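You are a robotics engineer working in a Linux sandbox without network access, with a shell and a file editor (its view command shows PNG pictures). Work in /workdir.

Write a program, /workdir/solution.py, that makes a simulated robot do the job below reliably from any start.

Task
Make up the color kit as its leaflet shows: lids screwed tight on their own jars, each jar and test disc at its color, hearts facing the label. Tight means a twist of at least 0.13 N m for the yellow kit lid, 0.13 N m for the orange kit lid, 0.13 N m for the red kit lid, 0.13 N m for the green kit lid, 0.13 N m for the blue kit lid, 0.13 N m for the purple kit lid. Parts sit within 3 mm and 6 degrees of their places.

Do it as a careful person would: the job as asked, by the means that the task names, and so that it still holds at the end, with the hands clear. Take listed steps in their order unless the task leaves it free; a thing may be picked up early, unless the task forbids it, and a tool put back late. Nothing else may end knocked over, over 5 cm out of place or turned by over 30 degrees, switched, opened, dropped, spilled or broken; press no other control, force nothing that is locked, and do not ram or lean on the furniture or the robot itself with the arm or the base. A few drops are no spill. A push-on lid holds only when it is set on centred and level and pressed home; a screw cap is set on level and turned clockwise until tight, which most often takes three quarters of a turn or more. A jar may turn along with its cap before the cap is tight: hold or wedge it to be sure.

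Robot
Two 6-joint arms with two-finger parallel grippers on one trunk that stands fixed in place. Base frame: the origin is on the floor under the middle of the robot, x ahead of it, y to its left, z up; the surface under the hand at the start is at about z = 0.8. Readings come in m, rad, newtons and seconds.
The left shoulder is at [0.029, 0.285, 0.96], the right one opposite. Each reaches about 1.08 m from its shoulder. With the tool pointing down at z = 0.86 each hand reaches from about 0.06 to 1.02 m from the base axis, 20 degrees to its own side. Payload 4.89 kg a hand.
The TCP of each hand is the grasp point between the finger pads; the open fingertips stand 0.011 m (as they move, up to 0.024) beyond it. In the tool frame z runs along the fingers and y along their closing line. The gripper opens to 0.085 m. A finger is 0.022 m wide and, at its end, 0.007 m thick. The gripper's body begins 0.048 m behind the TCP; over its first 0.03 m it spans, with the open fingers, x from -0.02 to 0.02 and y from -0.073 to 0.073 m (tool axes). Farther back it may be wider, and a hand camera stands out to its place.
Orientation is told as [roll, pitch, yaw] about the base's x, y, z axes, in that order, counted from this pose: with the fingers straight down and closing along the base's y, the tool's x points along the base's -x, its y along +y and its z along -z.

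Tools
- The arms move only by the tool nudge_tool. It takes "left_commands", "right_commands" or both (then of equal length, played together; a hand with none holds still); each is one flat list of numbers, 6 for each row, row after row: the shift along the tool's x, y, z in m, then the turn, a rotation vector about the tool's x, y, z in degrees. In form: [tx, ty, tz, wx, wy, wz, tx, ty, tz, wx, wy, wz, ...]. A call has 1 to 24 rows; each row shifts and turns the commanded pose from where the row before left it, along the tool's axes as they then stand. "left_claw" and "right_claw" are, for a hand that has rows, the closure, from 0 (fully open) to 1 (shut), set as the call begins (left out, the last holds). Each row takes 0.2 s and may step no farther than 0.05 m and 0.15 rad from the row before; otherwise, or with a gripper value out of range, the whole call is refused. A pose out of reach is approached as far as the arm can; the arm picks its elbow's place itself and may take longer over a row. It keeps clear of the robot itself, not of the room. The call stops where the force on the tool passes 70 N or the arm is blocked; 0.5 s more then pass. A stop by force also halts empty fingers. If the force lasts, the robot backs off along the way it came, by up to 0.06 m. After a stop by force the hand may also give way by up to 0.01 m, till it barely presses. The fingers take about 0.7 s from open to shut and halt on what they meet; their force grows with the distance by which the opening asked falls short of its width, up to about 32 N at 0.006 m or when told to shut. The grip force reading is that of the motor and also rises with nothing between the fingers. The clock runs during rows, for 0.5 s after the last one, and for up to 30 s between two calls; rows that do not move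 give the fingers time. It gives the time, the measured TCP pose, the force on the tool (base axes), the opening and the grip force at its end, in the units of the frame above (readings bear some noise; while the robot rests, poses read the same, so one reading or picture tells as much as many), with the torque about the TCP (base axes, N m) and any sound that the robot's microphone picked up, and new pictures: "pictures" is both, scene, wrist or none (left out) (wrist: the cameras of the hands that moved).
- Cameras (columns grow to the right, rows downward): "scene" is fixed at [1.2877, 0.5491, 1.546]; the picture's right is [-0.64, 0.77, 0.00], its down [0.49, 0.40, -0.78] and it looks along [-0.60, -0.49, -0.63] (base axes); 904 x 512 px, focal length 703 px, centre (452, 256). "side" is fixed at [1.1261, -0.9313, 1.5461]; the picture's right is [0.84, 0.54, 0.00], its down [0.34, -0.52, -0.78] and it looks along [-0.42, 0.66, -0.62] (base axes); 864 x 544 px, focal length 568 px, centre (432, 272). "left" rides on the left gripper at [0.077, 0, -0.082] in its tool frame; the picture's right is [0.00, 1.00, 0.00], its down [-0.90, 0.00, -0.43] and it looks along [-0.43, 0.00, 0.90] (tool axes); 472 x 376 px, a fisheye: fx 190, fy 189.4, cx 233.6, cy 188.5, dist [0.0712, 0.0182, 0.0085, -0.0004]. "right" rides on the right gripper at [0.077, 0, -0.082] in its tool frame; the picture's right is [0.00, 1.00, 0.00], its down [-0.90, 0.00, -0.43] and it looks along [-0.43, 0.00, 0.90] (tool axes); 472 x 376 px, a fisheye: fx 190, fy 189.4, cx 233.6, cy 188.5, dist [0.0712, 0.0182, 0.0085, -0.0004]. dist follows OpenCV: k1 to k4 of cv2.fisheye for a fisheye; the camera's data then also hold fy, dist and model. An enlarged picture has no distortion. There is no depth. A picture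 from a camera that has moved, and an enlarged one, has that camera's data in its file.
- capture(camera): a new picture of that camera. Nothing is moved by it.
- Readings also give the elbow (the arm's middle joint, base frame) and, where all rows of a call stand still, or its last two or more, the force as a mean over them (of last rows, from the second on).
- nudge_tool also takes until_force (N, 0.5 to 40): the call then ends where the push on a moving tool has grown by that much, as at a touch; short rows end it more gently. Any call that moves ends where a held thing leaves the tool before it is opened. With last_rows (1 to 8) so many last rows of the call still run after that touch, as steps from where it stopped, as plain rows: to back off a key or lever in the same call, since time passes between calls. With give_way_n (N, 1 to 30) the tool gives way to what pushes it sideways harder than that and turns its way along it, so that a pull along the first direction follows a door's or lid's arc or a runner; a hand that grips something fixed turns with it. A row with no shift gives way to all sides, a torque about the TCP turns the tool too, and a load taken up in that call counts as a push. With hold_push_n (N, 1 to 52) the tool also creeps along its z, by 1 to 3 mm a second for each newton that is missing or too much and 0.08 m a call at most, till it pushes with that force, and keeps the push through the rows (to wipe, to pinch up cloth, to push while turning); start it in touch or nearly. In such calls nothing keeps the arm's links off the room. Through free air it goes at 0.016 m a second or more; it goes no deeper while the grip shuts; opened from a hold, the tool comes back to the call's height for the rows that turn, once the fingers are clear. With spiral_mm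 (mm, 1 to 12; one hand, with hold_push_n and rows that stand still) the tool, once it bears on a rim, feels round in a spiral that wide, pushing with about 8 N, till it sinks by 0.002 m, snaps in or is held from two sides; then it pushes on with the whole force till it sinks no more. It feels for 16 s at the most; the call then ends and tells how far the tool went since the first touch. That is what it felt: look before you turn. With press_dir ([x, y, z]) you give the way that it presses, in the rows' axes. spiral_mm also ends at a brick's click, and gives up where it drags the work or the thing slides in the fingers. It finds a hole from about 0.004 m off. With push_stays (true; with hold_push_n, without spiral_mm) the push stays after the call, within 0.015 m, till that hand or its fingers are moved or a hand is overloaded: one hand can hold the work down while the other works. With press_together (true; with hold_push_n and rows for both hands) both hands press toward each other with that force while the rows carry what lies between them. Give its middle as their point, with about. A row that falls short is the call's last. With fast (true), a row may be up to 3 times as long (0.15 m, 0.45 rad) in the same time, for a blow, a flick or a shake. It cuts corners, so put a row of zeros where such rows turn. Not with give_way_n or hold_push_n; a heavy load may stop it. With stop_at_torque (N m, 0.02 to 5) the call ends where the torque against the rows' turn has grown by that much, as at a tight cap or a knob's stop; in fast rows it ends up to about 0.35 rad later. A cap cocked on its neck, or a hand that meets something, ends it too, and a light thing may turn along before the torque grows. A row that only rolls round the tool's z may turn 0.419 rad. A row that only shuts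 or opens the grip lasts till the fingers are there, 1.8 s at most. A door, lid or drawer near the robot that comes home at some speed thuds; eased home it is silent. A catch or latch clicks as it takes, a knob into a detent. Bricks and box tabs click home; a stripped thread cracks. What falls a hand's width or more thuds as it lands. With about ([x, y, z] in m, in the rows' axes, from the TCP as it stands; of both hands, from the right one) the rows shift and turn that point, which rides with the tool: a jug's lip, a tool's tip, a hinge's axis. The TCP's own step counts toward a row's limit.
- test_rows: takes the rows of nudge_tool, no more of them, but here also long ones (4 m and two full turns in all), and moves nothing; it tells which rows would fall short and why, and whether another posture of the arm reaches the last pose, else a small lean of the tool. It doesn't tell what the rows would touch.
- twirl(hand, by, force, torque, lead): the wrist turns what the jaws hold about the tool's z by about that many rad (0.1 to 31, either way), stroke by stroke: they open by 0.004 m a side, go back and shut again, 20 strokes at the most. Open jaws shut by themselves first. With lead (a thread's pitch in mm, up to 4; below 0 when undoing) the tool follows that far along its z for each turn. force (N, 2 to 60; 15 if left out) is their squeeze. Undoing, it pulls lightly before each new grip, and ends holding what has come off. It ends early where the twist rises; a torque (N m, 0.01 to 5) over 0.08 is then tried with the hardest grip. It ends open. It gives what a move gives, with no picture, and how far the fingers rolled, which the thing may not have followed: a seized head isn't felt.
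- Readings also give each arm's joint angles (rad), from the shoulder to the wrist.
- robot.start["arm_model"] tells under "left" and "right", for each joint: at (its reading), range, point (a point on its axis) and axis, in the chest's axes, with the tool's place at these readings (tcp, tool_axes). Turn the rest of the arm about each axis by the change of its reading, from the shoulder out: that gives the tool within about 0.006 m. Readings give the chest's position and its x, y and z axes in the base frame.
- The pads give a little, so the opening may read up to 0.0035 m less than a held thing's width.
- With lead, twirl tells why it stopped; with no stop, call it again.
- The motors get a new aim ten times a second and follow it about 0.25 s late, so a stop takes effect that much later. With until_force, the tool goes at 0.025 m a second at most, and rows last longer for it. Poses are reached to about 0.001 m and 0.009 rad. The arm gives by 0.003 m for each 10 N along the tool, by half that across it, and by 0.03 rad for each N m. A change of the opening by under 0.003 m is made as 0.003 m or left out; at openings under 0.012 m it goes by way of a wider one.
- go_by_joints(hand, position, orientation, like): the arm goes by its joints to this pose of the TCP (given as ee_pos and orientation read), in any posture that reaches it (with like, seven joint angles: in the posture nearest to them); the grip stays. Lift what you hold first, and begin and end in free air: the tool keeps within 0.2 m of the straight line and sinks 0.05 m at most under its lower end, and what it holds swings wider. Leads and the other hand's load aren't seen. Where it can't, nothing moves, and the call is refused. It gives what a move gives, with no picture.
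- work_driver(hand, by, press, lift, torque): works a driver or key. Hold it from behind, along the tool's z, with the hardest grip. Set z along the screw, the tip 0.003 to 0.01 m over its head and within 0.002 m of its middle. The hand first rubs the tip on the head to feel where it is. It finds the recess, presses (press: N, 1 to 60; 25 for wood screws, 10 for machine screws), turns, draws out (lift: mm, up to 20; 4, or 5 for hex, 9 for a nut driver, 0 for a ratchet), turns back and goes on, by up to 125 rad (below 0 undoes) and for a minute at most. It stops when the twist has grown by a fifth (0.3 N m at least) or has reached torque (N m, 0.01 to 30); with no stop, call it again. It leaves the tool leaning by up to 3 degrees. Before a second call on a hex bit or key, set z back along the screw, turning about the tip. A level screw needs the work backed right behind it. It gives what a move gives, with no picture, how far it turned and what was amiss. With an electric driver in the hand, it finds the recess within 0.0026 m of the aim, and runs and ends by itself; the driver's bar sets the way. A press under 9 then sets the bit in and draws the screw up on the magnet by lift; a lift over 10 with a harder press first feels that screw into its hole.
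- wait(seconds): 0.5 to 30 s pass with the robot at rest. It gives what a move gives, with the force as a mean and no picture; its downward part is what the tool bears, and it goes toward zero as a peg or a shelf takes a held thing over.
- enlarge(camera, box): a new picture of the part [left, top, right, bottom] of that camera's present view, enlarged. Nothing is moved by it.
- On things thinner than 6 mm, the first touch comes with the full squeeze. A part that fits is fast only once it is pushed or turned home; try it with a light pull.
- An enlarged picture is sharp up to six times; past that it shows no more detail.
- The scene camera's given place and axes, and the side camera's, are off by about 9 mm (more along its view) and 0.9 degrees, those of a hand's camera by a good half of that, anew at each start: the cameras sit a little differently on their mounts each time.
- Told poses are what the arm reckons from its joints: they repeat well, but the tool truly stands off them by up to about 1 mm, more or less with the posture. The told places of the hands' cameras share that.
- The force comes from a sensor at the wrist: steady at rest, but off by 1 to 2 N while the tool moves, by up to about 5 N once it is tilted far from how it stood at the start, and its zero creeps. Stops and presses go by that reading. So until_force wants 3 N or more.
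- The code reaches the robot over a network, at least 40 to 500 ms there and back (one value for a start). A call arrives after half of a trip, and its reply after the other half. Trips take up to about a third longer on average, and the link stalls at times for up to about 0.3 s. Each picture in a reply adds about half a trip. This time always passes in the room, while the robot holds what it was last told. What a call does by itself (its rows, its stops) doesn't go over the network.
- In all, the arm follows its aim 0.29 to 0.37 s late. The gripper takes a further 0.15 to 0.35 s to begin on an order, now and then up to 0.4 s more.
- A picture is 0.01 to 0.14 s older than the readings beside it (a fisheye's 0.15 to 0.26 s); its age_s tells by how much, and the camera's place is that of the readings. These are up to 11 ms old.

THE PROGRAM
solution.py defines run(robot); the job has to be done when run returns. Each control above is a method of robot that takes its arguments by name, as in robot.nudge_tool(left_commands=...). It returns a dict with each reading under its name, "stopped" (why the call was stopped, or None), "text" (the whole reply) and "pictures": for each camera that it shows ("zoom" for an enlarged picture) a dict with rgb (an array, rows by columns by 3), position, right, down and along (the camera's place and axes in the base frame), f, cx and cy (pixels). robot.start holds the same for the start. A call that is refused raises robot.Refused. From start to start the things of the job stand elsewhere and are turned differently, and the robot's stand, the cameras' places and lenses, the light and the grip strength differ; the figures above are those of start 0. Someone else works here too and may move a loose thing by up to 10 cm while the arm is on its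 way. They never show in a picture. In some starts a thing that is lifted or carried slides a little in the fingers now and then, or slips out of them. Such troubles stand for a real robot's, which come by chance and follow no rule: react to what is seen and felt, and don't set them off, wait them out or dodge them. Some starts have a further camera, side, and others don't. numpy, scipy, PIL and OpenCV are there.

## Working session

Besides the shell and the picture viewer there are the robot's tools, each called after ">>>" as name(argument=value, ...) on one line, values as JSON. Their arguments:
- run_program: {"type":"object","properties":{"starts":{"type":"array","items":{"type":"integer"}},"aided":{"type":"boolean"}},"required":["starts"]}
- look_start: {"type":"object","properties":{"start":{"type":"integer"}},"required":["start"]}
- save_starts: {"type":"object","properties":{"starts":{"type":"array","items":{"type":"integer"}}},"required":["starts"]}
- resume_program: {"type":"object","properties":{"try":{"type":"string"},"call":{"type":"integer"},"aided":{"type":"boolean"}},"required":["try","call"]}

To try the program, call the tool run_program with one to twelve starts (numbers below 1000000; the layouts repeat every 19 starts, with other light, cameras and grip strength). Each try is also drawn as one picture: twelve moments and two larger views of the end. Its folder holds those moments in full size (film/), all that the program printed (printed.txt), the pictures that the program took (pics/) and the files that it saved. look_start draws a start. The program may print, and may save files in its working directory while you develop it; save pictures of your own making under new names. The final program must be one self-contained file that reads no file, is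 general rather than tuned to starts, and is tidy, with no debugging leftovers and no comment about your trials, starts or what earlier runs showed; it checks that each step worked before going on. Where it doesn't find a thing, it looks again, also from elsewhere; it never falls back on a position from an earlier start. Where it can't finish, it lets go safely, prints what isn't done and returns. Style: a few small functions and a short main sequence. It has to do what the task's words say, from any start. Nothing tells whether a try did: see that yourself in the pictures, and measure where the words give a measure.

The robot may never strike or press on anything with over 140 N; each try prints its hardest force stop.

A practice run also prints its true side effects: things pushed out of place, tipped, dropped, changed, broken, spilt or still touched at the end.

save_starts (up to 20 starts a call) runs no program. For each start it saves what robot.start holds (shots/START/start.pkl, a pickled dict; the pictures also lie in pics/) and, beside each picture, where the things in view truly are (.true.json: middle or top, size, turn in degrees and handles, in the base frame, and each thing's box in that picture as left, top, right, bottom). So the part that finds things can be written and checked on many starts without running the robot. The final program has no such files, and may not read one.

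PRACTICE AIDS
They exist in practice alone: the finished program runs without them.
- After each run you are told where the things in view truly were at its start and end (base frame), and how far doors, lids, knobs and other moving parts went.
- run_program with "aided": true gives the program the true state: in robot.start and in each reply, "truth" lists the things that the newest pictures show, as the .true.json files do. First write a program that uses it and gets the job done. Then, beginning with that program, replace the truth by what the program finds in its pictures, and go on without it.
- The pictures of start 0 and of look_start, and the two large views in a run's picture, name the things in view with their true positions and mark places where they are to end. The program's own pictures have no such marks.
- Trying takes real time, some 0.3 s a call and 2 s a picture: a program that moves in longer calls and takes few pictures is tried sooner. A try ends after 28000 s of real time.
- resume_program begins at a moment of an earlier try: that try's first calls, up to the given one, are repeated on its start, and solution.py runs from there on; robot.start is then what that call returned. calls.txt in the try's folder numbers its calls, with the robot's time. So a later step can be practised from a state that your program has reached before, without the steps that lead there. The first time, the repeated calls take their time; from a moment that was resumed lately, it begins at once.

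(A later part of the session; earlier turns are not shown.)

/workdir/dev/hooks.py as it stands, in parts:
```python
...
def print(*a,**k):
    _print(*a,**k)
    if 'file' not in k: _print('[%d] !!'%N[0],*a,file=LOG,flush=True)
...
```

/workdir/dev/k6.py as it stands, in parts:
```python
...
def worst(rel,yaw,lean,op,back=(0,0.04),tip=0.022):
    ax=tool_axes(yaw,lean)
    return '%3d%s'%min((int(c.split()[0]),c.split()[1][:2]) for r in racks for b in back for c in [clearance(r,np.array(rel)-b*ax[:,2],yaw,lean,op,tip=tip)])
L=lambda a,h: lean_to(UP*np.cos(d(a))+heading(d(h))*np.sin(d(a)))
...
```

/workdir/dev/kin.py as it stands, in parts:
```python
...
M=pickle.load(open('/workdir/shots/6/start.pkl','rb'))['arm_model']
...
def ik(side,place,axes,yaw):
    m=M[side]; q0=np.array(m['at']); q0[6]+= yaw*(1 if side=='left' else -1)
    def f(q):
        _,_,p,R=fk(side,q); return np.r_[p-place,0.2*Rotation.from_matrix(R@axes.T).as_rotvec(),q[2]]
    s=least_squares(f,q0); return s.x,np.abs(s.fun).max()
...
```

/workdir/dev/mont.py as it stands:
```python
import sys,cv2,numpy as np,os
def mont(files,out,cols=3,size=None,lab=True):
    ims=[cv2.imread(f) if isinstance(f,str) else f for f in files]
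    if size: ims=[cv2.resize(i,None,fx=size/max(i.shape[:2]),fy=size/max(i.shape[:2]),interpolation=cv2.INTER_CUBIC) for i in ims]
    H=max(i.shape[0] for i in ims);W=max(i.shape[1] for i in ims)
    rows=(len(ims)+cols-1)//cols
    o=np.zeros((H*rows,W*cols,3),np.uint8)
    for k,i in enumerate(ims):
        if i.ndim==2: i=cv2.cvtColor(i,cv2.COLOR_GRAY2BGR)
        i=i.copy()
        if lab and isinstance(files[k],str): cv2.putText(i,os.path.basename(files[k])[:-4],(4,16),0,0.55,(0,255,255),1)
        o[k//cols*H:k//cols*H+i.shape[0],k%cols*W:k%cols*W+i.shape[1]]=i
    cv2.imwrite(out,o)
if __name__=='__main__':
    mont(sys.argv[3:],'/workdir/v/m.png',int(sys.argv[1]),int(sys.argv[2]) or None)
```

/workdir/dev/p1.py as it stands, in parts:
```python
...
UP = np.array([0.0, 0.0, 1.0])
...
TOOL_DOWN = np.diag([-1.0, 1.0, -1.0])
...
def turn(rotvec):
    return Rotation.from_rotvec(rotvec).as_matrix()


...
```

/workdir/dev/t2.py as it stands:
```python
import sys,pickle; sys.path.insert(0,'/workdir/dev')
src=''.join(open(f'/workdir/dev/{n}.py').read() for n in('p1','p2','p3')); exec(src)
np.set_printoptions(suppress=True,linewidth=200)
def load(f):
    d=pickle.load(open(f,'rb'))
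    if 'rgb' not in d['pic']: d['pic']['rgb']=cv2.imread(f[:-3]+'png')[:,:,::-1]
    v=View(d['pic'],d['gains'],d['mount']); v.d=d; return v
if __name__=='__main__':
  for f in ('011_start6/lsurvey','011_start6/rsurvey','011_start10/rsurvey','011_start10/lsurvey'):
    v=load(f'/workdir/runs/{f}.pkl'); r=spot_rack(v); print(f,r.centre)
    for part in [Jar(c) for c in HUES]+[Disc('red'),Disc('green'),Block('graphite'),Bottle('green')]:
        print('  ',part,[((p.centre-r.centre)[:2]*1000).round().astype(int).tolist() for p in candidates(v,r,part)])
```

```bash
cd /workdir; cat dev/kin.py; echo ------; cat dev/k6.py; echo ------; cat dev/k7.py; echo -----; cat dev/t4.py; ls; ls shots | head -30; nproc
```

```text
import sys,pickle,numpy as np
sys.path.insert(0,'/workdir/dev')
from core_old import *
M=pickle.load(open('/workdir/shots/6/start.pkl','rb'))['arm_model']
def fk(side,q):
    m=M[side]; R=np.eye(3); t=np.zeros(3); P=[];A=[]
    for a,p,d in zip(m['axis'],m['point'],q-np.array(m['at'])):
        a=np.array(a);p=np.array(p); P.append(R@p+t); A.append(R@a)
        Rj=turn(a*d); t=t+R@(p-Rj@p); R=R@Rj
    T=np.array(m['tool_axes']).T
    return np.array(P)+[0,0,.96],np.array(A),R@m['tcp']+t+[0,0,.96],R@T
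def ik(side,place,axes,yaw):
    m=M[side]; q0=np.array(m['at']); q0[6]+= yaw*(1 if side=='left' else -1)
    def f(q):
        _,_,p,R=fk(side,q); return np.r_[p-place,0.2*Rotation.from_matrix(R@axes.T).as_rotvec(),q[2]]
    s=least_squares(f,q0); return s.x,np.abs(s.fun).max()
def seg(a,b,n=14): return a+(b-a)*np.linspace(0,1,n)[:,None]
def spheres(side,q,opening):
    P,A,p,R=fk(side,q); out=[]
    lat=unit(P[5]-P[4]); 
    out+=[('fore',seg(P[3],P[4],30),0.04),('w1',seg(P[4]-0.025*lat,P[5]+0.01*lat),0.042)]
    d=unit(P[6]-P[5]); z=R[:,2]
    out+=[('w2',seg(P[5]-0.02*d,P[6]),0.042),('w3',seg(P[6]-0.02*z,p-0.12*z),0.042),('body',seg(p-0.12*z,p-0.09*z),0.04)]
    o=opening/2
    for s in(-1,1):
        for x in (-0.009,0.009):
            pts=[(o+0.003,tip_reach(opening)-0.004),(o+0.003,-0.005),(o+0.0255,tip_reach(opening)-0.04),(0.060,-0.072),(0.03,-0.085)]
            for a,b in zip(pts,pts[1:]): out.append(('fing',seg(p+R@[x,s*a[0],a[1]],p+R@[x,s*b[0],b[1]],8),0.005))
    out.append(('cam',seg(p+R@[0.03,0,-0.11],p+R@[0.08,0,-0.1]),0.025))
    return out
def leaflet(rack):
    e=seg(np.array([-0.107,-0.412,0.80]),np.array([0.047,-0.40,1.075]),60)
    pts=np.concatenate([e-[0,y,0] for y in np.arange(0,0.4,0.005)])
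    g=[np.array([x,-0.47,z]) for z in np.arange(0.8,1.0,0.01) for x in np.arange(-0.107+0.56*(z-0.8),0.08-0.35*(z-0.8),0.01)]
    return np.r_[pts,g]+[rack[0],rack[1],0]
from scipy.spatial import cKDTree
def clearance(rack,rel,yaw,lean,opening,tip=False):
    tree=cKDTree(leaflet(rack)); ax=tool_axes(yaw,lean); place=np.array(rel)+[rack[0],rack[1],0]
    if tip: place=place-ax[:,2]*tip
    q,e=ik('right',place,ax,yaw)
    c=min((tree.query(pts)[0].min()-r,n) for n,pts,r in spheres('right',q,opening))
    return '%4.0f %-4s%s'%(c[0]*1000,c[1],'!' if e>1e-3 else ' ')
if __name__=='__main__':
  d=np.radians
  leans={'0':(0,0),'y10':(10,90),'y20':(20,90),'y30':(30,90),'y40':(40,90),'-x20':(20,180),'+x20':(20,0),'-x+y30':(30,135),'+x+y30':(30,45)}
  print(' '*40,*['%-10s'%k for k in leans])
  for rack,rel,yaw,op in [((0.527,-0.05),(0.06,-0.348,0.85),-90,.045),((0.683,0.0),(0.06,-0.348,0.85),-90,.045),((0.627,0.05),(0.098,-0.361,0.85),-90,.045),((0.677,0.1),(0.093,-0.349,0.85),-90,.045),((0.527,0.0),(0.094,-0.356,0.85),-90,.045),((0.627,-0.05),(0.036,-0.344,0.85),-90,.045),((0.546,-0.033),(0.105,-0.363,0.85),-90,.045),((0.571,0.056),(0.14,-0.346,0.806),0,.045),((0.577,0),(-0.047,-0.306,0.85),-90,.045),
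     ((0.527,-0.05),(-0.04,-0.352,0.808),0,.024),((0.527,-0.05),(-0.018,-0.352,0.808),0,.024),((0.527,-0.05),(-0.018,-0.352,0.823),0,.024),((0.677,0.1),(-0.018,-0.352,0.808),0,.024),((0.527,-0.05),(0.071,-0.283,0.83),-90,.02),((0.677,0.1),(0.071,-0.283,0.83),-90,.02),((0.677,0.1),(0.071,-0.283,0.83),90,.02),((0.527,-0.05),(-0.066,-0.29,0.808),0,.055),((0.527,-0.05),(-0.066,-0.29,0.808),90,.055)]:
    print('%-40s'%str((rack,rel,yaw)).replace(' ',''),*[clearance(rack,rel,d(yaw),lean_to(UP*np.cos(d(a))+heading(d(h))*np.sin(d(a))),op,tip=0.022) for a,h in leans.values()])
------
from kin import *
d=np.radians
racks=[(0.527,-0.05),(0.677,0.1),(0.683,0.0),(0.48,0.05)]
def worst(rel,yaw,lean,op,back=(0,0.04),tip=0.022):
    ax=tool_axes(yaw,lean)
    return '%3d%s'%min((int(c.split()[0]),c.split()[1][:2]) for r in racks for b in back for c in [clearance(r,np.array(rel)-b*ax[:,2],yaw,lean,op,tip=tip)])
L=lambda a,h: lean_to(UP*np.cos(d(a))+heading(d(h))*np.sin(d(a)))
if __name__=='__main__':
  for rel in ((0.071,-0.283),(0.095,-0.283),(0.011,-0.283),(0.071,-0.228)):
    print('disc',rel,[(a,worst((*rel,0.828),d(-90),L(a,90),0.014)) for a in (0,10,15,20,25,30)],'inspect',worst((rel[0]-0.045,rel[1],0.911),0,L(0,0),0.07,(0,),0))
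  for rel in ((-0.066,-0.33),(-0.066,-0.29),(-0.03,-0.33),(-0.1,-0.3)):
    print('lid',rel,[(y,worst((*rel,0.808),d(y),L(0,0),0.053)) for y in (0,-45,-90)],'lean15',worst((*rel,0.808),d(-90),L(15,90),0.053),'inspect',worst((rel[0]-0.045,rel[1],0.894),0,L(0,0),0.07,(0,),0))
  for rel in ((-0.04,-0.352),(-0.015,-0.352)):
    print('block',rel,[((ly,lx),worst((rel[0]+0.013,rel[1],0.8135),0,np.array([-d(ly),d(lx),0]),0.027,(0,0.03,0.055))) for ly,lx in ((7,15),(7,0),(15,15),(15,0),(20,10))],'inspect',worst((rel[0],rel[1]+0.045,0.897),d(-90),L(0,0),0.07,(0,),0),'rise',[worst((rel[0]+0.013,rel[1],z),0,np.array([-d(7),d(15),0]),0.012,(0,)) for z in (0.85,0.88,0.91)])
  for rel in ((0.036,-0.35),(0.1,-0.36),(0.14,-0.346)):
    print('bottle',rel,[(y,worst((*rel,0.828),d(-y),L(30,180-y),0.043,(0,0.055))) for y in (25,40,55)],'inspect',[worst((rel[0],rel[1]+b,z),d(-90),L(a,90),0.07,(0,),0) for b,z,a in ((0.045,0.919,0),(0.045,0.919,15),(0.045,0.96,0))])
  print('lookouts',worst((-0.05,-0.2,1.0),0,L(0,0),0.085,(0,),0),worst((0.08,-0.21,1.1),0,L(0,0),0.085,(0,),0))
------
from k6 import *
import json
for a in (30,40,48):
  for y in (20,30,40,55,70):
    print('bottle lean',a,'yaw',y,[worst((x,-0.358,0.828),d(-y),L(a,180-y),0.043,(0,0.055,0.1)) for x in (-0.03,0.03,0.07,0.11,0.15)])
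for a in (30,35,40): print('disc +90',a,[worst((x,y,0.829),d(90),L(a,90),0.014,(0,0.04,0.1)) for x,y in ((0.071,-0.283),(0.095,-0.283),(0.095,-0.3),(0.011,-0.3))])
print('block axis',[((ly,lx),[worst((x+0.013,-0.352,0.8135),0,np.array([-d(ly),d(lx),0]),0.027,(0,0.03,0.06,0.1)) for x in (-0.045,-0.02,0.0)]) for ly,lx in ((7,15),(10,15),(10,22),(14,15),(10,-20),(10,-30))])
-----
from t2 import *
import glob,os
from mont import mont
R='/workdir/runs/'
def tr(v,n): return ([t for t in v.d['readings'].get('truth',[]) if t['name']==n]+[None])[0]
def gauge(files):
    V=[load(f).remount(np.zeros(6)) for f in files]; S=[(v,read_labels(v,spot_rack(v))) for v in V]
    t=tr(V[0],'color kit rack'); yaw=np.radians(t['yaw']+90)
    def e(x): return np.concatenate([label_errors(v.remount(x[2:]),rack_at(x[0],x[1],yaw),m) for v,m in S if m])
    f=least_squares(e,np.r_[t['centre'][:2],np.zeros(6)],x_scale=0.01); return f.x[2:],f.x[:2]-t['centre'][:2]
def draw(v,outline,f):
    im=np.ascontiguousarray((v.rgb[:,:,::-1]*255).astype(np.uint8))
    for _,rows in outline:
        for p in v.project(f.point(rows[:,:3])): cv2.circle(im,tuple(int(q) for q in p*16),20,(0,255,255),-1,cv2.LINE_AA,4)
    return im
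if not os.path.exists('/workdir/v/gauge.pkl'):
    G={}
    for s in(0,6):
        P=sorted(glob.glob(R+f'012_start{s}/p00*.pkl'))
        for side in('right','left'):
            G[f'012_start{s}',side]=gauge([f for f in P if int(f[-8:-4])<=25 and (lambda d:d['side']==side and 'dist' not in d['pic'])(pickle.load(open(f,'rb')))])
    for s,a in((0,'l'),(6,'l'),(6,'r'),(10,'l'),(10,'r')): G[f'011_start{s}',{'l':'left','r':'right'}[a]]=gauge([R+f'011_start{s}/{a}cal{k}.pkl' for k in range(4)])
    pickle.dump(G,open('/workdir/v/gauge.pkl','wb'))
    for k in G: print(k,(G[k][0]*1000).round(1),(G[k][1]*1000).round(1))
G=pickle.load(open('/workdir/v/gauge.pkl','rb'))
def get(f):
    v=load(R+f+'.pkl'); k=(f.split('/')[0],v.d['side'])
    return v.remount(G[k][0]) if k in G else v
def jarset():
    out=[(f'012_start0/p00{n}',c) for n,c in((29,'purple'),(36,'purple'),(41,'purple'),(48,'blue'))]+[(f'012_start6/p00{n}',c) for n,c in((29,'purple'),(32,'purple'),(41,'purple'),(47,'purple'),(89,'blue'))]
    for f in sorted(glob.glob(R+'011_start*/lthing*.pkl')):
        c=f.split('_')[-1][:-4]; v=load(f); t=tr(v,c+' kit jar')
        if t and np.linalg.norm(v.project(np.array(t['centre']))-236)<70: out.append((f[len(R):-4],c))
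    return out
if __name__=='__main__':
    A=(None,arc(0.0158,0.0022,105,255)); C=(None,arc(0.0163,0.014,-42,42))
    B=(None,np.vstack([flanks(0.0158,-0.011,0.001),arc(0.0158,-0.012,-70,70)]))
    ims=[]
    for f,c in jarset():
        v=get(f); t=tr(v,c+' kit jar'); c0=np.array(t['centre']); row=[]
        for O in ([A,B],[A,B,C],[(None,np.vstack([A[1],C[1]])),B]):
            g=Frame(c0+[0.004,-0.004,0.002],facing(UP,v.eye.centre-c0)); fr,s=fit_outline(v,O,c,g,(0.004,0.004,0.0015,0.15,0.15,0.01))
            row.append('%s t%4.1f s%.2f'%(' '.join('%5.1f'%x for x in (fr.centre-c0)*1000),np.degrees(fr.tilt),s))
        print('%-28s %2d'%(f[4:],t['tilt']),' | '.join(row)); ims.append(draw(v,O,fr))
    mont(ims[:20],'/workdir/v/m.png',5,300)
def inhand(run,kind):
    """in-hand pictures (file,color) of a kind"""
    import re
    L=open(R+run+'/log.txt').read().split('\n'); part=['','']; out=[]
    for i,l in enumerate(L):
        m=re.match(r'\[(\d+)\] == (\w+) (\w+)',l)
        if m: part=m[2],m[3]
        if part[1]==kind and re.match(r'\[\d+\]   insert',l):
            j=i
            while ' rack ' not in L[j]: j-=1
            s=[x for x in L[j:i] if ' sight ' in x]
            if s: out.append((run+'/p%04d'%int(s[0][1:s[0].index(']')]),part[0]))
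    return out
dev
pics
runs
shots
solution.py
start0
v
0
1
10
11
12
13
14
15
16
17
18
2
3
4
5
6
7
8
9
2
```

View /workdir/start0/pics/000_scene.png

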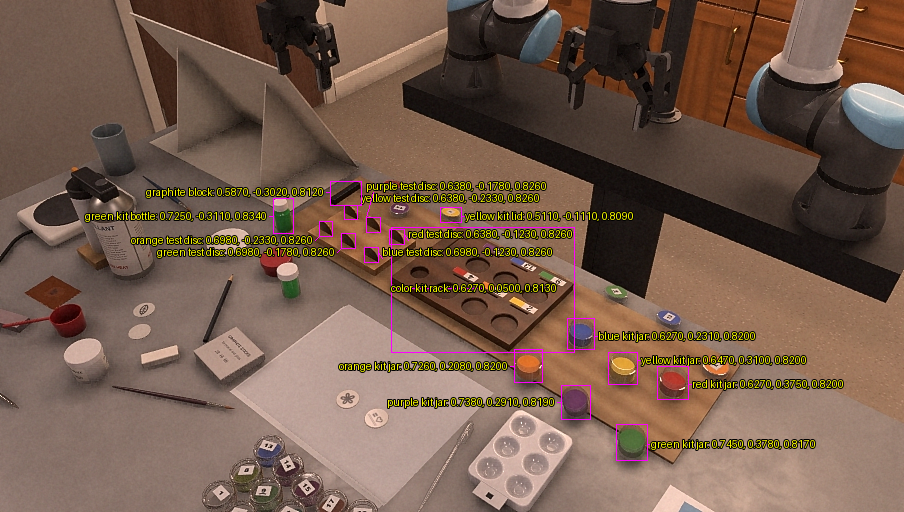

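```bash
cd /workdir; ls shots/1 shots/1/pics; python3 - <<'E'
import json,glob,numpy as np
for s in range(19):
    T={}
    for f in glob.glob(f'shots/{s}/pics/*.true.json'):
        d=json.load(open(f)); d=d if isinstance(d,list) else d.get('things',d)
        for t in d: T[t['name']]=t
    r=T['color kit rack']; 
    if s==0: print(list(T)); print(r)
    h=[v for k,v in T.items() if 'disc' in k]
    print(s,'rack',r['centre'][:2],r['yaw'],'| discs',[(round(t['centre'][0]-r['centre'][0],3),round(t['centre'][1]-r['centre'][1],3),round(t['yaw'])) for t in h][:6])
E
cat dev/core_old.py | grep -n "def tool_axes" -A6;  cat dev/core_old.py | grep -n "def tip_reach" -A4
```

```text
shots/1:
pics
start.pkl

shots/1/pics:
000_left.json
000_left.png
000_left.true.json
000_right.json
000_right.png
000_right.true.json
000_scene.json
000_scene.png
000_scene.true.json
000_side.json
000_side.png
000_side.true.json
['color kit rack', 'yellow kit jar', 'yellow test disc', 'orange kit jar', 'orange test disc', 'red kit jar', 'red test disc', 'green kit jar', 'green test disc', 'blue kit jar', 'blue test disc', 'purple kit jar', 'purple test disc', 'green kit bottle', 'graphite block', 'yellow kit lid']
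{'name': 'color kit rack', 'centre': [0.627, 0.05, 0.813], 'size': [0.232, 0.17, 0.015], 'yaw': -90.0, 'tilt': 0, 'foot_top_z': [0.806, 0.821], 'box': [124, 145, 229, 216]}
0 rack [0.627, 0.05] -90.0 | discs [(0.011, -0.283, -90), (0.071, -0.283, -90), (0.011, -0.173, -90), (0.071, -0.228, -90), (0.071, -0.173, -90), (0.011, -0.228, -90)]
1 rack [0.631, -0.024] -92.0 | discs [(0.002, -0.283, -92), (0.062, -0.285, -92), (0.005, -0.173, -92), (0.064, -0.23, -92), (0.065, -0.175, -92), (0.004, -0.228, -92)]
2 rack [0.584, 0.053] -89.0 | discs [(0.018, -0.283, -89), (0.078, -0.281, -89), (0.015, -0.173, -89), (0.076, -0.226, -89), (0.075, -0.171, -89), (0.016, -0.228, -89)]
3 rack [0.581, -0.034] -91.0 | discs [(0.005, -0.283, -91), (0.065, -0.284, -91), (0.007, -0.173, -91), (0.066, -0.229, -91), (0.067, -0.174, -91), (0.006, -0.228, -91)]
4 rack [0.499, 0.054] -86.0 | discs [(-0.011, -0.287, -90), (0.049, -0.287, -90), (-0.011, -0.177, -90), (0.049, -0.232, -90), (0.049, -0.177, -90), (-0.011, -0.232, -90)]
5 rack [0.546, 0.003] -90.0 | discs [(0.013, -0.283, -90), (0.073, -0.283, -90), (0.012, -0.173, -90), (0.073, -0.228, -90), (0.072, -0.173, -90), (0.013, -0.228, -90)]
6 rack [0.527, -0.05] -90.0 | discs [(0.011, -0.283, -90), (0.071, -0.283, -90), (0.011, -0.173, -90), (0.071, -0.228, -90), (0.071, -0.173, -90), (0.011, -0.228, -90)]
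7 rack [0.617, -0.055] 176.0 | discs [(0.021, -0.278, -90), (0.081, -0.278, -90), (0.021, -0.168, -90), (0.081, -0.223, -90), (0.081, -0.168, -90), (0.021, -0.223, -90)]
8 rack [0.683, 0.003] -90.0 | discs [(0.011, -0.283, -90), (0.071, -0.283, -90), (0.011, -0.173, -90), (0.071, -0.228, -90), (0.071, -0.173, -90), (0.011, -0.228, -90)]
9 rack [0.577, -0.05] -90.0 | discs [(0.011, -0.283, -90), (0.071, -0.283, -90), (0.011, -0.173, -90), (0.071, -0.228, -90), (0.071, -0.173, -90), (0.011, -0.228, -90)]
10 rack [0.571, 0.056] -89.0 | discs [(0.014, -0.283, -89), (0.074, -0.282, -89), (0.012, -0.173, -89), (0.073, -0.227, -89), (0.072, -0.172, -89), (0.013, -0.228, -89)]
11 rack [0.624, -0.048] -90.0 | discs [(0.012, -0.283, -90), (0.072, -0.283, -90), (0.012, -0.173, -90), (0.072, -0.228, -90), (0.072, -0.173, -90), (0.012, -0.228, -90)]
12 rack [0.677, 0.1] -90.0 | discs [(0.011, -0.283, -90), (0.071, -0.283, -90), (0.011, -0.173, -90), (0.071, -0.228, -90), (0.071, -0.173, -90), (0.011, -0.228, -90)]
13 rack [0.546, -0.033] -98.0 | discs [(0.05, -0.291, -89), (0.11, -0.29, -89), (0.048, -0.181, -89), (0.109, -0.235, -89), (0.108, -0.18, -89), (0.049, -0.236, -89)]
14 rack [0.526, 0.03] -176.0 | discs [(0.012, -0.313, -90), (0.072, -0.313, -90), (0.012, -0.203, -90), (0.072, -0.258, -90), (0.072, -0.203, -90), (0.012, -0.258, -90)]
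15 rack [0.627, -0.05] -90.0 | discs [(0.011, -0.283, -90), (0.071, -0.283, -90), (0.011, -0.173, -90), (0.071, -0.228, -90), (0.071, -0.173, -90), (0.011, -0.228, -90)]
16 rack [0.577, 0.0] -90.0 | discs [(0.011, -0.283, -90), (0.071, -0.283, -90), (0.011, -0.173, -90), (0.071, -0.228, -90), (0.071, -0.173, -90), (0.011, -0.228, -90)]
17 rack [0.527, 0.0] -90.0 | discs [(0.011, -0.283, -90), (0.071, -0.283, -90), (0.011, -0.173, -90), (0.071, -0.228, -90), (0.071, -0.173, -90), (0.011, -0.228, -90)]
18 rack [0.674, -0.034] -90.0 | discs [(-0.036, -0.299, -90), (0.024, -0.299, -90), (-0.036, -0.189, -90), (0.024, -0.244, -90), (0.024, -0.189, -90), (-0.036, -0.244, -90)]
57:def tool_axes(yaw, lean=(0, 0, 0)):
58-    return turn(lean) @ turn(yaw * UP) @ TOOL_DOWN
59-
60-
61-def tip_reach(opening):
62-    """How far the fingertips stand beyond the TCP: they swing on an arc as they shut."""
63-    return np.sqrt(0.0575 ** 2 - (opening / 2 - 0.0055) ** 2) - 0.0335
61:def tip_reach(opening):
62-    """How far the fingertips stand beyond the TCP: they swing on an arc as they shut."""
63-    return np.sqrt(0.0575 ** 2 - (opening / 2 - 0.0055) ** 2) - 0.0335
64-
65-
```

```bash
cd /workdir/dev; cat > k8.py <<'E'
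from kin import *
import json,glob
d=np.radians
POCK={'purple': (-0.025, -0.028), 'blue': (-0.025, 0.028), 'green': (-0.025, 0.084),'red': (0.054, -0.028), 'orange': (0.054, 0.028), 'yellow': (0.054, 0.084)}
def truth(s):
    T={}
    for f in glob.glob(f'../shots/{s}/pics/*.true.json'):
        x=json.load(open(f)); x=x if isinstance(x,list) else x.get('things',x)
        for t in x: T[t['name']]=t
    return T
def elbow(side,tips,yaw,pitch,back):
    ax=turn(yaw*UP)@turn([0,pitch,0]); p=tips+(0.0235+back)*ax[:,2]
    yy=(yaw+np.pi)%(2*np.pi)-np.pi
    q,e=ik(side,p,ax@TOOL_DOWN,yy)
    w=p+0.26*ax[:,2]; b=np.array(M[side]['point'][0])
    return (abs(q[3]) if e<1e-3 else -e),np.linalg.norm((w-b)[:2])
if __name__=='__main__':
  print(M['left']['point'],M['left']['tcp'],M['left']['range'])
  for s in (0,6,7,8,12,13,14,18):
    T=truth(s); r=T['color kit rack']; ry=d(r['yaw']+90)
    for c in POCK:
        t=T[c+' test disc']; p=np.array(t['centre'])+[0,0,0.003]
        seat=np.array([*r['centre'][:2],0.83])+turn(ry*UP)@[POCK[c][0]-0.037,POCK[c][1],0]
        out=[]
        for pitch in (0,25,35):
          for side in('left','right'):
            a=min(elbow(side,p,d(t['yaw']+180),d(pitch),b) for b in(0,0.06)); b=min(elbow(side,seat,ry+d(90),d(pitch),b) for b in(0,0.06))
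            out.append('%s%2d %5.2f/%.2f %5.2f/%.2f'%(side[0],pitch,*a,*b))
        print(s,c[:3],'%.2f %.2f'%tuple(p[:2]-r['centre'][:2]),' | '.join(out))
E
python3 k8.py
```

```text
[[0.06, 0.42, 0.0], [-0.009, 0.3005, 0.0], [-0.009, 0.3005, 0.0], [0.1119, 0.382, 0.4202], [0.4507, 0.1865, 0.3952], [0.3873, 0.0765, 0.3952], [0.4739, 0.0265, 0.2952]] [0.4739, 0.0265, 0.1532] [[-2.96706, 2.96706], [-1.65806, 1.95477], [0.0, 0.0], [0.03491, 2.86234], [-1.15192, 4.76475], [-2.96706, 2.96706], [-3.05433, 3.05433]]
0 pur 0.01 -0.23 l 0  0.84/0.83  1.62/0.64 | r 0  1.67/0.63  1.53/0.67 | l25  1.30/0.75  1.89/0.56 | r25  1.47/0.70  1.14/0.77 | l35  1.40/0.72  1.97/0.56 | r35  1.37/0.73  0.95/0.81
0 blu 0.07 -0.17 l 0  0.80/0.84  1.72/0.61 | r 0  1.41/0.70  1.39/0.71 | l25  1.24/0.77  1.96/0.54 | r25  1.15/0.78  0.92/0.82 | l35  1.33/0.74  2.03/0.53 | r35  1.02/0.81  0.67/0.86
0 gre 0.07 -0.23 l 0  0.53/0.87  1.81/0.58 | r 0  1.49/0.68  1.23/0.75 | l25  1.09/0.80  2.01/0.52 | r25  1.28/0.75  0.64/0.86 | l35  1.21/0.77  2.06/0.51 | r35  1.17/0.77  0.00/0.91
0 red 0.01 -0.17 l 0  1.04/0.79  1.40/0.71 | r 0  1.60/0.65  1.30/0.73 | l25  1.43/0.72  1.67/0.64 | r25  1.34/0.73  0.87/0.83 | l35  1.52/0.69  1.75/0.63 | r35  1.22/0.76  0.64/0.87
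0 ora 0.07 -0.28 l 0 -0.00/0.91  1.51/0.68 | r 0  1.55/0.66  1.16/0.77 | l25  0.91/0.83  1.74/0.62 | r25  1.38/0.72  0.60/0.87 | l35  1.05/0.80  1.80/0.60 | r35  1.30/0.74  0.00/0.91
0 yel 0.01 -0.28 l 0  0.55/0.87  1.60/0.65 | r 0  1.73/0.61  0.98/0.80 | l25  1.14/0.79  1.78/0.60 | r25  1.57/0.67 -0.00/0.91 | l35  1.26/0.76  1.83/0.59 | r35  1.49/0.69 -0.01/0.95
6 pur 0.01 -0.23 l 0  0.75/0.85  1.62/0.64 | r 0  2.04/0.50  1.96/0.53 | l25  1.29/0.75  1.96/0.55 | r25  1.91/0.56  1.66/0.63 | l35  1.41/0.72  2.05/0.53 | r35  1.84/0.59  1.53/0.67
6 blu 0.07 -0.17 l 0  0.80/0.84  1.76/0.60 | r 0  1.84/0.57  1.85/0.57 | l25  1.29/0.75  2.07/0.50 | r25  1.66/0.64  1.51/0.68 | l35  1.40/0.72  2.16/0.49 | r35  1.58/0.67  1.36/0.72
6 gre 0.07 -0.23 l 0  0.46/0.88  1.87/0.56 | r 0  1.88/0.56  1.73/0.61 | l25  1.12/0.79  2.15/0.47 | r25  1.76/0.61  1.34/0.72 | l35  1.25/0.76  2.24/0.46 | r35  1.69/0.64  1.17/0.77
6 red 0.01 -0.17 l 0  1.00/0.80  1.44/0.69 | r 0  1.99/0.52  1.78/0.59 | l25  1.45/0.71  1.78/0.61 | r25  1.82/0.59  1.49/0.69 | l35  1.56/0.68  1.87/0.59 | r35  1.73/0.62  1.36/0.72
6 ora 0.07 -0.28 l 0 -0.01/0.93  1.58/0.66 | r 0  1.92/0.54  1.67/0.63 | l25  0.91/0.83  1.88/0.57 | r25  1.83/0.59  1.33/0.73 | l35  1.06/0.80  1.96/0.56 | r35  1.79/0.61  1.18/0.77
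6 yel 0.01 -0.28 l 0  0.33/0.89  1.70/0.62 | r 0  2.08/0.49  1.55/0.66 | l25  1.10/0.79  1.96/0.54 | r25  1.99/0.53  1.15/0.77 | l35  1.23/0.76  2.04/0.53 | r35  1.94/0.56  0.96/0.81
7 pur 0.02 -0.22 l 0  0.00/0.91  1.52/0.67 | r 0  1.77/0.60  1.48/0.68 | l25  0.98/0.82  0.99/0.80 | r25  1.64/0.65  1.00/0.80 | l35  1.12/0.79  0.71/0.84 | r35  1.58/0.67  0.75/0.84
7 blu 0.08 -0.17 l 0  0.00/0.91  1.35/0.72 | r 0  1.54/0.67  1.33/0.73 | l25  0.95/0.83  0.70/0.85 | r25  1.37/0.72  0.74/0.84 | l35  1.08/0.80  0.11/0.90 | r35  1.28/0.75  0.32/0.89
7 gre 0.08 -0.22 l 0 -0.01/0.95  1.15/0.77 | r 0  1.59/0.65  1.14/0.77 | l25  0.73/0.86  0.00/0.90 | r25  1.46/0.70  0.30/0.89 | l35  0.89/0.83 -0.02/0.95 | r35  1.40/0.72 -0.02/0.94
7 red 0.02 -0.17 l 0  0.61/0.86  1.35/0.72 | r 0  1.72/0.61  1.65/0.63 | l25  1.17/0.78  0.77/0.84 | r25  1.55/0.67  1.20/0.75 | l35  1.29/0.75  0.38/0.88 | r35  1.47/0.70  0.98/0.80
7 ora 0.08 -0.28 l 0 -0.03/0.99  1.17/0.76 | r 0  1.62/0.64  1.50/0.68 | l25  0.38/0.90  0.36/0.89 | r25  1.53/0.68  0.97/0.80 | l35  0.65/0.87 -0.01/0.93 | r35  1.49/0.70  0.69/0.85
7 yel 0.02 -0.28 l 0 -0.02/0.95  0.95/0.81 | r 0  1.80/0.58  1.33/0.73 | l25  0.75/0.86 -0.01/0.93 | r25  1.72/0.62  0.68/0.85 | l35  0.92/0.83 -0.03/0.98 | r35  1.67/0.64  0.00/0.90
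8 pur 0.01 -0.23 l 0  0.00/0.90  1.37/0.72 | r 0  1.55/0.66  1.47/0.69 | l25  0.96/0.82  1.67/0.65 | r25  1.38/0.72  1.12/0.78 | l35  1.09/0.80  1.75/0.63 | r35  1.30/0.75  0.95/0.82
8 blu 0.07 -0.17 l 0 -0.00/0.91  1.49/0.68 | r 0  1.28/0.74  1.35/0.72 | l25  0.88/0.84  1.75/0.61 | r25  1.05/0.80  0.93/0.82 | l35  1.01/0.82  1.83/0.60 | r35  0.93/0.83  0.70/0.86
8 gre 0.07 -0.23 l 0 -0.02/0.95  1.59/0.65 | r 0  1.35/0.72  1.21/0.76 | l25  0.67/0.87  1.81/0.59 | r25  1.17/0.77  0.66/0.86 | l35  0.83/0.85  1.88/0.58 | r35  1.08/0.80  0.23/0.90
8 red 0.01 -0.17 l 0  0.60/0.87  1.10/0.78 | r 0  1.49/0.68  1.22/0.75 | l25  1.13/0.79  1.43/0.72 | r25  1.27/0.75  0.83/0.84 | l35  1.24/0.76  1.51/0.70 | r35  1.17/0.78  0.60/0.87
8 ora 0.07 -0.28 l 0 -0.03/0.99  1.24/0.75 | r 0  1.40/0.71  1.09/0.78 | l25  0.31/0.90  1.51/0.68 | r25  1.27/0.75  0.56/0.87 | l35  0.59/0.88  1.58/0.68 | r35  1.20/0.77  0.00/0.91
8 yel 0.01 -0.28 l 0 -0.01/0.94  1.34/0.72 | r 0  1.60/0.65  0.92/0.82 | l25  0.74/0.86  1.57/0.67 | r25  1.48/0.70 -0.00/0.91 | l35  0.90/0.83  1.64/0.65 | r35  1.41/0.72 -0.01/0.95
12 pur 0.01 -0.23 l 0  0.83/0.83  1.58/0.66 | r 0  1.45/0.69  1.27/0.74 | l25  1.26/0.76  1.81/0.59 | r25  1.19/0.77  0.77/0.84 | l35  1.36/0.74  1.88/0.58 | r35  1.07/0.80  0.45/0.88
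12 blu 0.07 -0.17 l 0  0.75/0.85  1.67/0.63 | r 0  1.15/0.77  1.10/0.78 | l25  1.16/0.78  1.86/0.57 | r25  0.78/0.85  0.40/0.89 | l35  1.26/0.76  1.92/0.56 | r35  0.57/0.88 -0.01/0.93
12 gre 0.07 -0.23 l 0  0.48/0.88  1.75/0.60 | r 0  1.24/0.75  0.90/0.82 | l25  1.03/0.81  1.89/0.56 | r25  0.96/0.82 -0.01/0.93 | l35  1.14/0.79  1.93/0.56 | r35  0.82/0.84 -0.02/0.97
12 red 0.01 -0.17 l 0  1.02/0.80  1.34/0.72 | r 0  1.36/0.72  0.99/0.80 | l25  1.38/0.73  1.57/0.67 | r25  1.04/0.80  0.26/0.90 | l35  1.47/0.71  1.64/0.65 | r35  0.88/0.83 -0.01/0.94
12 ora 0.07 -0.28 l 0 -0.00/0.91  1.43/0.70 | r 0  1.32/0.73  0.80/0.84 | l25  0.86/0.84  1.62/0.65 | r25  1.10/0.79 -0.01/0.94 | l35  1.00/0.82  1.68/0.64 | r35  0.99/0.81 -0.02/0.98
12 yel 0.01 -0.28 l 0  0.56/0.87  1.51/0.68 | r 0  1.53/0.67  0.52/0.88 | l25  1.11/0.79  1.65/0.64 | r25  1.32/0.74 -0.02/0.98 | l35  1.23/0.77  1.69/0.64 | r35  1.22/0.76 -0.04/1.02
13 pur 0.05 -0.24 l 0  0.55/0.87  1.65/0.63 | r 0  1.89/0.56  1.88/0.56 | l25  1.16/0.78  1.94/0.55 | r25  1.76/0.61  1.52/0.68 | l35  1.29/0.75  2.02/0.54 | r35  1.69/0.64  1.36/0.72
13 blu 0.11 -0.18 l 0  0.59/0.87  1.76/0.60 | r 0  1.67/0.63  1.75/0.60 | l25  1.15/0.78  2.01/0.53 | r25  1.50/0.69  1.34/0.72 | l35  1.27/0.76  2.08/0.51 | r35  1.41/0.72  1.15/0.77
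13 gre 0.11 -0.24 l 0 -0.00/0.91  1.85/0.57 | r 0  1.71/0.61  1.60/0.65 | l25  0.96/0.82  2.06/0.51 | r25  1.59/0.66  1.14/0.77 | l35  1.10/0.79  2.12/0.49 | r35  1.52/0.69  0.91/0.82
13 red 0.05 -0.18 l 0  0.85/0.83  1.44/0.69 | r 0  1.84/0.57  1.71/0.61 | l25  1.33/0.74  1.72/0.62 | r25  1.67/0.64  1.35/0.72 | l35  1.45/0.71  1.80/0.61 | r35  1.59/0.67  1.19/0.76
13 ora 0.11 -0.29 l 0 -0.02/0.95  1.55/0.66 | r 0  1.74/0.60  1.59/0.65 | l25  0.72/0.86  1.79/0.60 | r25  1.66/0.64  1.17/0.77 | l35  0.90/0.83  1.86/0.58 | r35  1.62/0.66  0.97/0.81
13 yel 0.05 -0.29 l 0 -0.01/0.92  1.65/0.64 | r 0  1.92/0.54  1.44/0.70 | l25  0.96/0.82  1.84/0.58 | r25  1.83/0.59  0.95/0.81 | l35  1.11/0.79  1.90/0.57 | r35  1.79/0.61  0.68/0.86
14 pur 0.01 -0.26 l 0  0.98/0.81  1.92/0.55 | r 0  2.00/0.52  1.53/0.67 | l25  1.44/0.71  1.54/0.66 | r25  1.83/0.58  1.09/0.78 | l35  1.55/0.68  1.38/0.71 | r35  1.75/0.62  0.88/0.82
14 blu 0.07 -0.20 l 0  1.00/0.80  1.79/0.59 | r 0  1.78/0.59  1.39/0.71 | l25  1.43/0.72  1.37/0.71 | r25  1.57/0.67  0.87/0.82 | l35  1.53/0.69  1.19/0.75 | r35  1.47/0.70  0.56/0.87
14 gre 0.07 -0.26 l 0  0.77/0.84  1.65/0.63 | r 0  1.84/0.57  1.22/0.75 | l25  1.28/0.75  1.18/0.76 | r25  1.67/0.63  0.54/0.87 | l35  1.39/0.72  0.95/0.80 | r35  1.59/0.66 -0.01/0.91
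14 red 0.01 -0.20 l 0  1.18/0.76  1.75/0.60 | r 0  1.94/0.54  1.71/0.62 | l25  1.59/0.67  1.38/0.71 | r25  1.72/0.62  1.29/0.73 | l35  1.68/0.64  1.22/0.75 | r35  1.62/0.65  1.09/0.78
14 ora 0.07 -0.31 l 0  0.42/0.89  1.63/0.64 | r 0  1.89/0.56  1.57/0.66 | l25  1.10/0.79  1.21/0.75 | r25  1.76/0.61  1.08/0.78 | l35  1.23/0.76  1.01/0.79 | r35  1.70/0.63  0.84/0.82
14 yel 0.01 -0.31 l 0  0.72/0.85  1.49/0.68 | r 0  2.05/0.50  1.41/0.70 | l25  1.27/0.75  1.00/0.80 | r25  1.92/0.56  0.83/0.83 | l35  1.39/0.72  0.73/0.84 | r35  1.85/0.58  0.47/0.87
18 pur -0.04 -0.24 l 0  0.00/0.91  1.30/0.73 | r 0  1.77/0.60  1.57/0.66 | l25  0.98/0.82  1.63/0.66 | r25  1.64/0.65  1.26/0.75 | l35  1.12/0.79  1.71/0.64 | r35  1.58/0.67  1.12/0.78
18 blu 0.02 -0.19 l 0  0.00/0.91  1.43/0.70 | r 0  1.54/0.67  1.46/0.69 | l25  0.95/0.83  1.73/0.62 | r25  1.37/0.72  1.09/0.79 | l35  1.08/0.80  1.80/0.61 | r35  1.28/0.75  0.91/0.82
18 gre 0.02 -0.24 l 0 -0.01/0.95  1.55/0.66 | r 0  1.59/0.65  1.33/0.72 | l25  0.73/0.86  1.80/0.60 | r25  1.46/0.70  0.88/0.83 | l35  0.89/0.83  1.87/0.59 | r35  1.40/0.72  0.63/0.87
18 red -0.04 -0.19 l 0  0.61/0.86  1.04/0.79 | r 0  1.72/0.61  1.33/0.73 | l25  1.17/0.78  1.39/0.73 | r25  1.55/0.67  0.99/0.81 | l35  1.29/0.75  1.48/0.71 | r35  1.47/0.70  0.82/0.84
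18 ora 0.02 -0.30 l 0 -0.03/0.99  1.18/0.76 | r 0  1.62/0.64  1.21/0.75 | l25  0.38/0.90  1.49/0.69 | r25  1.53/0.68  0.79/0.84 | l35  0.65/0.87  1.56/0.68 | r35  1.49/0.70  0.54/0.88
18 yel -0.04 -0.30 l 0 -0.02/0.95  1.31/0.73 | r 0  1.80/0.58  1.07/0.79 | l25  0.75/0.86  1.56/0.67 | r25  1.72/0.62  0.49/0.88 | l35  0.92/0.83  1.63/0.66 | r35  1.67/0.64 -0.00/0.92
```

```bash
cd /workdir/dev; time python3 k6.py; cat > k9.py <<'E'
from k6 import *
for a in (10,20,25,30,35): print('disc +90',a,[worst((x,y,0.831),d(90),L(a,90),0.014,(0,0.04,0.1)) for x,y in ((0.011,-0.283),(0.071,-0.283),(0.071,-0.228))])
for a in (0,15,25,35): print('disc view',a,[worst((x-0.045,y+0.085*np.sin(d(a)),0.826+0.085*np.cos(d(a))),0,L(a,90),0.07,(0,),0) for x,y in ((0.011,-0.283),(0.071,-0.283),(0.071,-0.228))])
E
python3 k9.py
```

```text
disc (0.071, -0.283) [(0, ' 12w1'), (10, '  3w1'), (15, '  0w1'), (20, '  5w1'), (25, ' 17w1'), (30, ' 33w1')] inspect  58fi
disc (0.095, -0.283) [(0, ' -8w1'), (10, '-17w1'), (15, '-17w1'), (20, ' -5w1'), (25, ' 13w1'), (30, ' 31w1')] inspect  65w1
disc (0.011, -0.283) [(0, ' 63w1'), (10, ' 53w1'), (15, ' 47w1'), (20, ' 45w1'), (25, ' 47w1'), (30, ' 54w1')] inspect  57fi
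disc (0.071, -0.228) [(0, '  1w1'), (10, ' 13w1'), (15, ' 28w1'), (20, ' 45w1'), (25, ' 64w1'), (30, ' 83w1')] inspect  72w1
lid (-0.066, -0.33) [(0, ' 14fi'), (-45, ' 35fi'), (-90, ' 41bo')] lean15  68bo inspect  50fi
lid (-0.066, -0.29) [(0, ' 53fi'), (-45, ' 73fi'), (-90, ' 79bo')] lean15  99w1 inspect  73fi
lid (-0.03, -0.33) [(0, ' 12fi'), (-45, ' 27fi'), (-90, ' 34w3')] lean15  66bo inspect  23fi
lid (-0.1, -0.3) [(0, ' 53fi'), (-45, ' 76fi'), (-90, ' 80bo')] lean15 101fi inspect  91fi
block (-0.04, -0.352) [((7, 15), ' 14fi'), ((7, 0), '  4fi'), ((15, 15), ' 29fi'), ((15, 0), ' 16fi'), ((20, 10), ' 30fi')] inspect  63bo rise ['  7fi', '  1fi', ' -2fi']
block (-0.015, -0.352) [((7, 15), ' 21w1'), ((7, 0), '  7fi'), ((15, 15), ' 12w1'), ((15, 0), ' 25fi'), ((20, 10), ' 24w1')] inspect  57w3 rise [' 28fi', ' 14fi', '  0fi']
bottle (0.036, -0.35) [(25, ' 20fi'), (40, ' 32fi'), (55, ' 49fi')] inspect [' 54w2', ' 71w1', ' 54w3']
bottle (0.1, -0.36) [(25, ' 27fi'), (40, ' 32w1'), (55, ' 15w1')] inspect [' 44w2', ' 42w1', ' 58w3']
bottle (0.14, -0.346) [(25, '  9w1'), (40, ' -5w1'), (55, '-21w1')] inspect [' 44w1', ' 37w1', ' 85w1']
lookouts 141fi 131fi
disc +90 10 [' 42ca', '  4w1', ' 14w1']
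disc +90 20 [' 46w1', '  6w1', ' 46w1']
disc +90 25 [' 48w1', ' 17w1', ' 64w1']
disc +90 30 [' 54w1', ' 33w1', ' 83w1']
disc +90 35 [' 64w1', ' 50w1', '103w1']
disc view 0 [' 57fi', ' 58fi', ' 72w1']
disc view 15 [' 87fi', ' 66w1', ' 81w1']
disc view 25 ['105w1', ' 73w1', '110w1']
disc view 35 ['120w1', ' 98w1', '148w1']
real	0m7.226s
user	0m7.338s
sys	0m0.064s
```

```bash
cd /workdir/dev; cat > k10.py <<'E'
from k6 import *
from k8 import truth
xs=(-0.045,0.0,0.03,0.07,0.11,0.15)
print(xs)
for a in (30,40,45,50):
  for y in (30,45,60,75,90):
    print('low  cam lean',a,'yaw',y,[worst((x,-0.358,0.83),d(-y),L(a,180-y),0.043,(0,0.055,0.1)) for x in xs])
for s in range(19):
    T=truth(s); p=np.array(T['purple test disc']['centre'][:2])-(0.011,-0.228); r=np.array(T['color kit rack']['centre'][:2])
    f=lambda n:(np.array(T[n]['centre'][:2])-p).round(3).tolist()+[T[n]['yaw']]
    print(s,'rack-origin',(r-p).round(3),'bottle',f('green kit bottle'),T['green kit bottle']['tilt'],'block',f('graphite block'),'lids',[f(n)[:2] for n in T if ('lid' in n or 'jar' in n) and T[n]['centre'][1]<r[1]])
E
python3 k10.py
```

```text
(-0.045, 0.0, 0.03, 0.07, 0.11, 0.15)
low  cam lean 30 yaw 30 [' 14fi', ' 12fi', ' 13fi', ' 23fi', ' 33fi', '  0w1']
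low  cam lean 30 yaw 45 [' 26fi', ' 25fi', ' 29fi', ' 45fi', ' 18w1', '-15w1']
low  cam lean 30 yaw 60 [' 35fi', ' 37fi', ' 45fi', ' 34w1', '  1w1', '-33w1']
low  cam lean 30 yaw 75 [' 38fi', ' 48fi', ' 47w1', ' 14w1', '-20w1', '-32w1']
low  cam lean 30 yaw 90 [' 43fi', ' 49w1', ' 24w1', ' -9w1', '-37w1', '-18w1']
low  cam lean 40 yaw 30 [' 19fi', ' 17fi', ' 19fi', ' 34fi', ' 32w1', ' -2w1']
low  cam lean 40 yaw 45 [' 32fi', ' 30fi', ' 37fi', ' 48w1', ' 14w1', '-19w1']
low  cam lean 40 yaw 60 [' 35fi', ' 42fi', ' 53fi', ' 29w1', ' -1w1', '-21w1']
low  cam lean 40 yaw 75 [' 39fi', ' 54fi', ' 41w1', ' 13w1', ' -6w1', ' -1w1']
low  cam lean 40 yaw 90 [' 45fi', ' 39w1', ' 19w1', '  0w1', '  2w1', ' 13fo']
low  cam lean 45 yaw 30 [' 21fi', ' 19fi', ' 22fi', ' 37fi', ' 28w1', ' -6w1']
low  cam lean 45 yaw 45 [' 34fi', ' 33fi', ' 41fi', ' 42w1', ' 10w1', '-21w1']
low  cam lean 45 yaw 60 [' 36fi', ' 44fi', ' 56fi', ' 29w1', '  3w1', ' -7w1']
low  cam lean 45 yaw 75 [' 40fi', ' 57fi', ' 42w1', ' 19w1', '  8w1', ' 16w1']
low  cam lean 45 yaw 90 [' 45fi', ' 40w1', ' 25w1', ' 14w1', ' 21w1', ' 25fo']
low  cam lean 50 yaw 30 [' 23fi', ' 21fi', ' 25fi', ' 38fi', ' 21w1', '-12w1']
low  cam lean 50 yaw 45 [' 34fi', ' 35fi', ' 44fi', ' 37w1', '  7w1', '-18w1']
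low  cam lean 50 yaw 60 [' 36fi', ' 47fi', ' 57w1', ' 30w1', ' 10w1', '  6w1']
low  cam lean 50 yaw 75 [' 41fi', ' 60fi', ' 46w1', ' 28w1', ' 22w1', ' 32w1']
low  cam lean 50 yaw 90 [' 46fi', ' 44w1', ' 34w1', ' 30w1', ' 39w1', ' 37fo']
0 rack-origin [ 0. -0.] bottle [0.098, -0.361, -45.0] 0 block [-0.04, -0.352, -87.0] lids [[-0.116, -0.161]]
1 rack-origin [ 0.007 -0.   ] bottle [0.056, -0.349, -92.0] 0 block [-0.044, -0.35, -89.0] lids [[-0.079, -0.153]]
2 rack-origin [-0.005 -0.   ] bottle [0.097, -0.352, -42.0] 0 block [-0.037, -0.353, -86.0] lids [[-0.067, -0.172]]
3 rack-origin [0.005 0.   ] bottle [0.058, -0.349, -91.0] 0 block [-0.042, -0.351, -88.0] lids [[-0.065, -0.169]]
4 rack-origin [0.022 0.004] bottle [0.102, -0.358, 28.0] 0 block [0.019, -0.356, 81.0] lids [[-0.103, -0.163]]
5 rack-origin [-0.002 -0.   ] bottle [-0.041, -0.226, 160.0] 0 block [-0.039, -0.353, -87.0] lids [[-0.094, -0.163]]
6 rack-origin [0. 0.] bottle [0.06, -0.348, -90.0] 0 block [-0.04, -0.352, -87.0] lids [[-0.118, -0.171]]
7 rack-origin [-0.01  -0.005] bottle [0.027, -0.351, -112.0] 0 block [-0.04, -0.352, -87.0] lids [[-0.066, -0.17]]
8 rack-origin [ 0. -0.] bottle [0.061, -0.348, -90.0] 0 block [-0.039, -0.353, -87.0] lids [[-0.066, -0.171]]
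9 rack-origin [0. 0.] bottle [0.06, -0.348, -90.0] 0 block [-0.04, -0.352, -87.0] lids [[-0.084, -0.155]]
10 rack-origin [-0.002 -0.   ] bottle [0.145, -0.346, 90.0] 90 block [-0.039, -0.353, -86.0] lids [[-0.066, -0.171]]
11 rack-origin [-0.001  0.   ] bottle [0.061, -0.348, -90.0] 0 block [-0.039, -0.352, -87.0] lids [[-0.093, -0.178]]
12 rack-origin [0. 0.] bottle [0.093, -0.349, 165.0] 0 block [-0.04, -0.352, -87.0] lids [[-0.066, -0.17]]
13 rack-origin [-0.038  0.008] bottle [0.104, -0.363, 104.0] 0 block [-0.038, -0.353, -86.0] lids [[-0.105, -0.157]]
14 rack-origin [-0.001  0.03 ] bottle [0.079, -0.361, -173.0] 0 block [-0.04, -0.352, -87.0] lids [[-0.049, -0.122]]
15 rack-origin [0. 0.] bottle [0.036, -0.344, 67.0] 0 block [-0.04, -0.352, -87.0] lids [[-0.066, -0.17]]
16 rack-origin [0. 0.] bottle [-0.047, -0.306, -144.0] 0 block [-0.04, -0.352, -87.0] lids [[-0.066, -0.17]]
17 rack-origin [0. 0.] bottle [0.094, -0.356, 163.0] 0 block [-0.04, -0.352, -87.0] lids [[-0.066, -0.17]]
18 rack-origin [0.047 0.016] bottle [0.06, -0.348, -90.0] 0 block [-0.04, -0.352, -87.0] lids [[-0.079, -0.085]]
```

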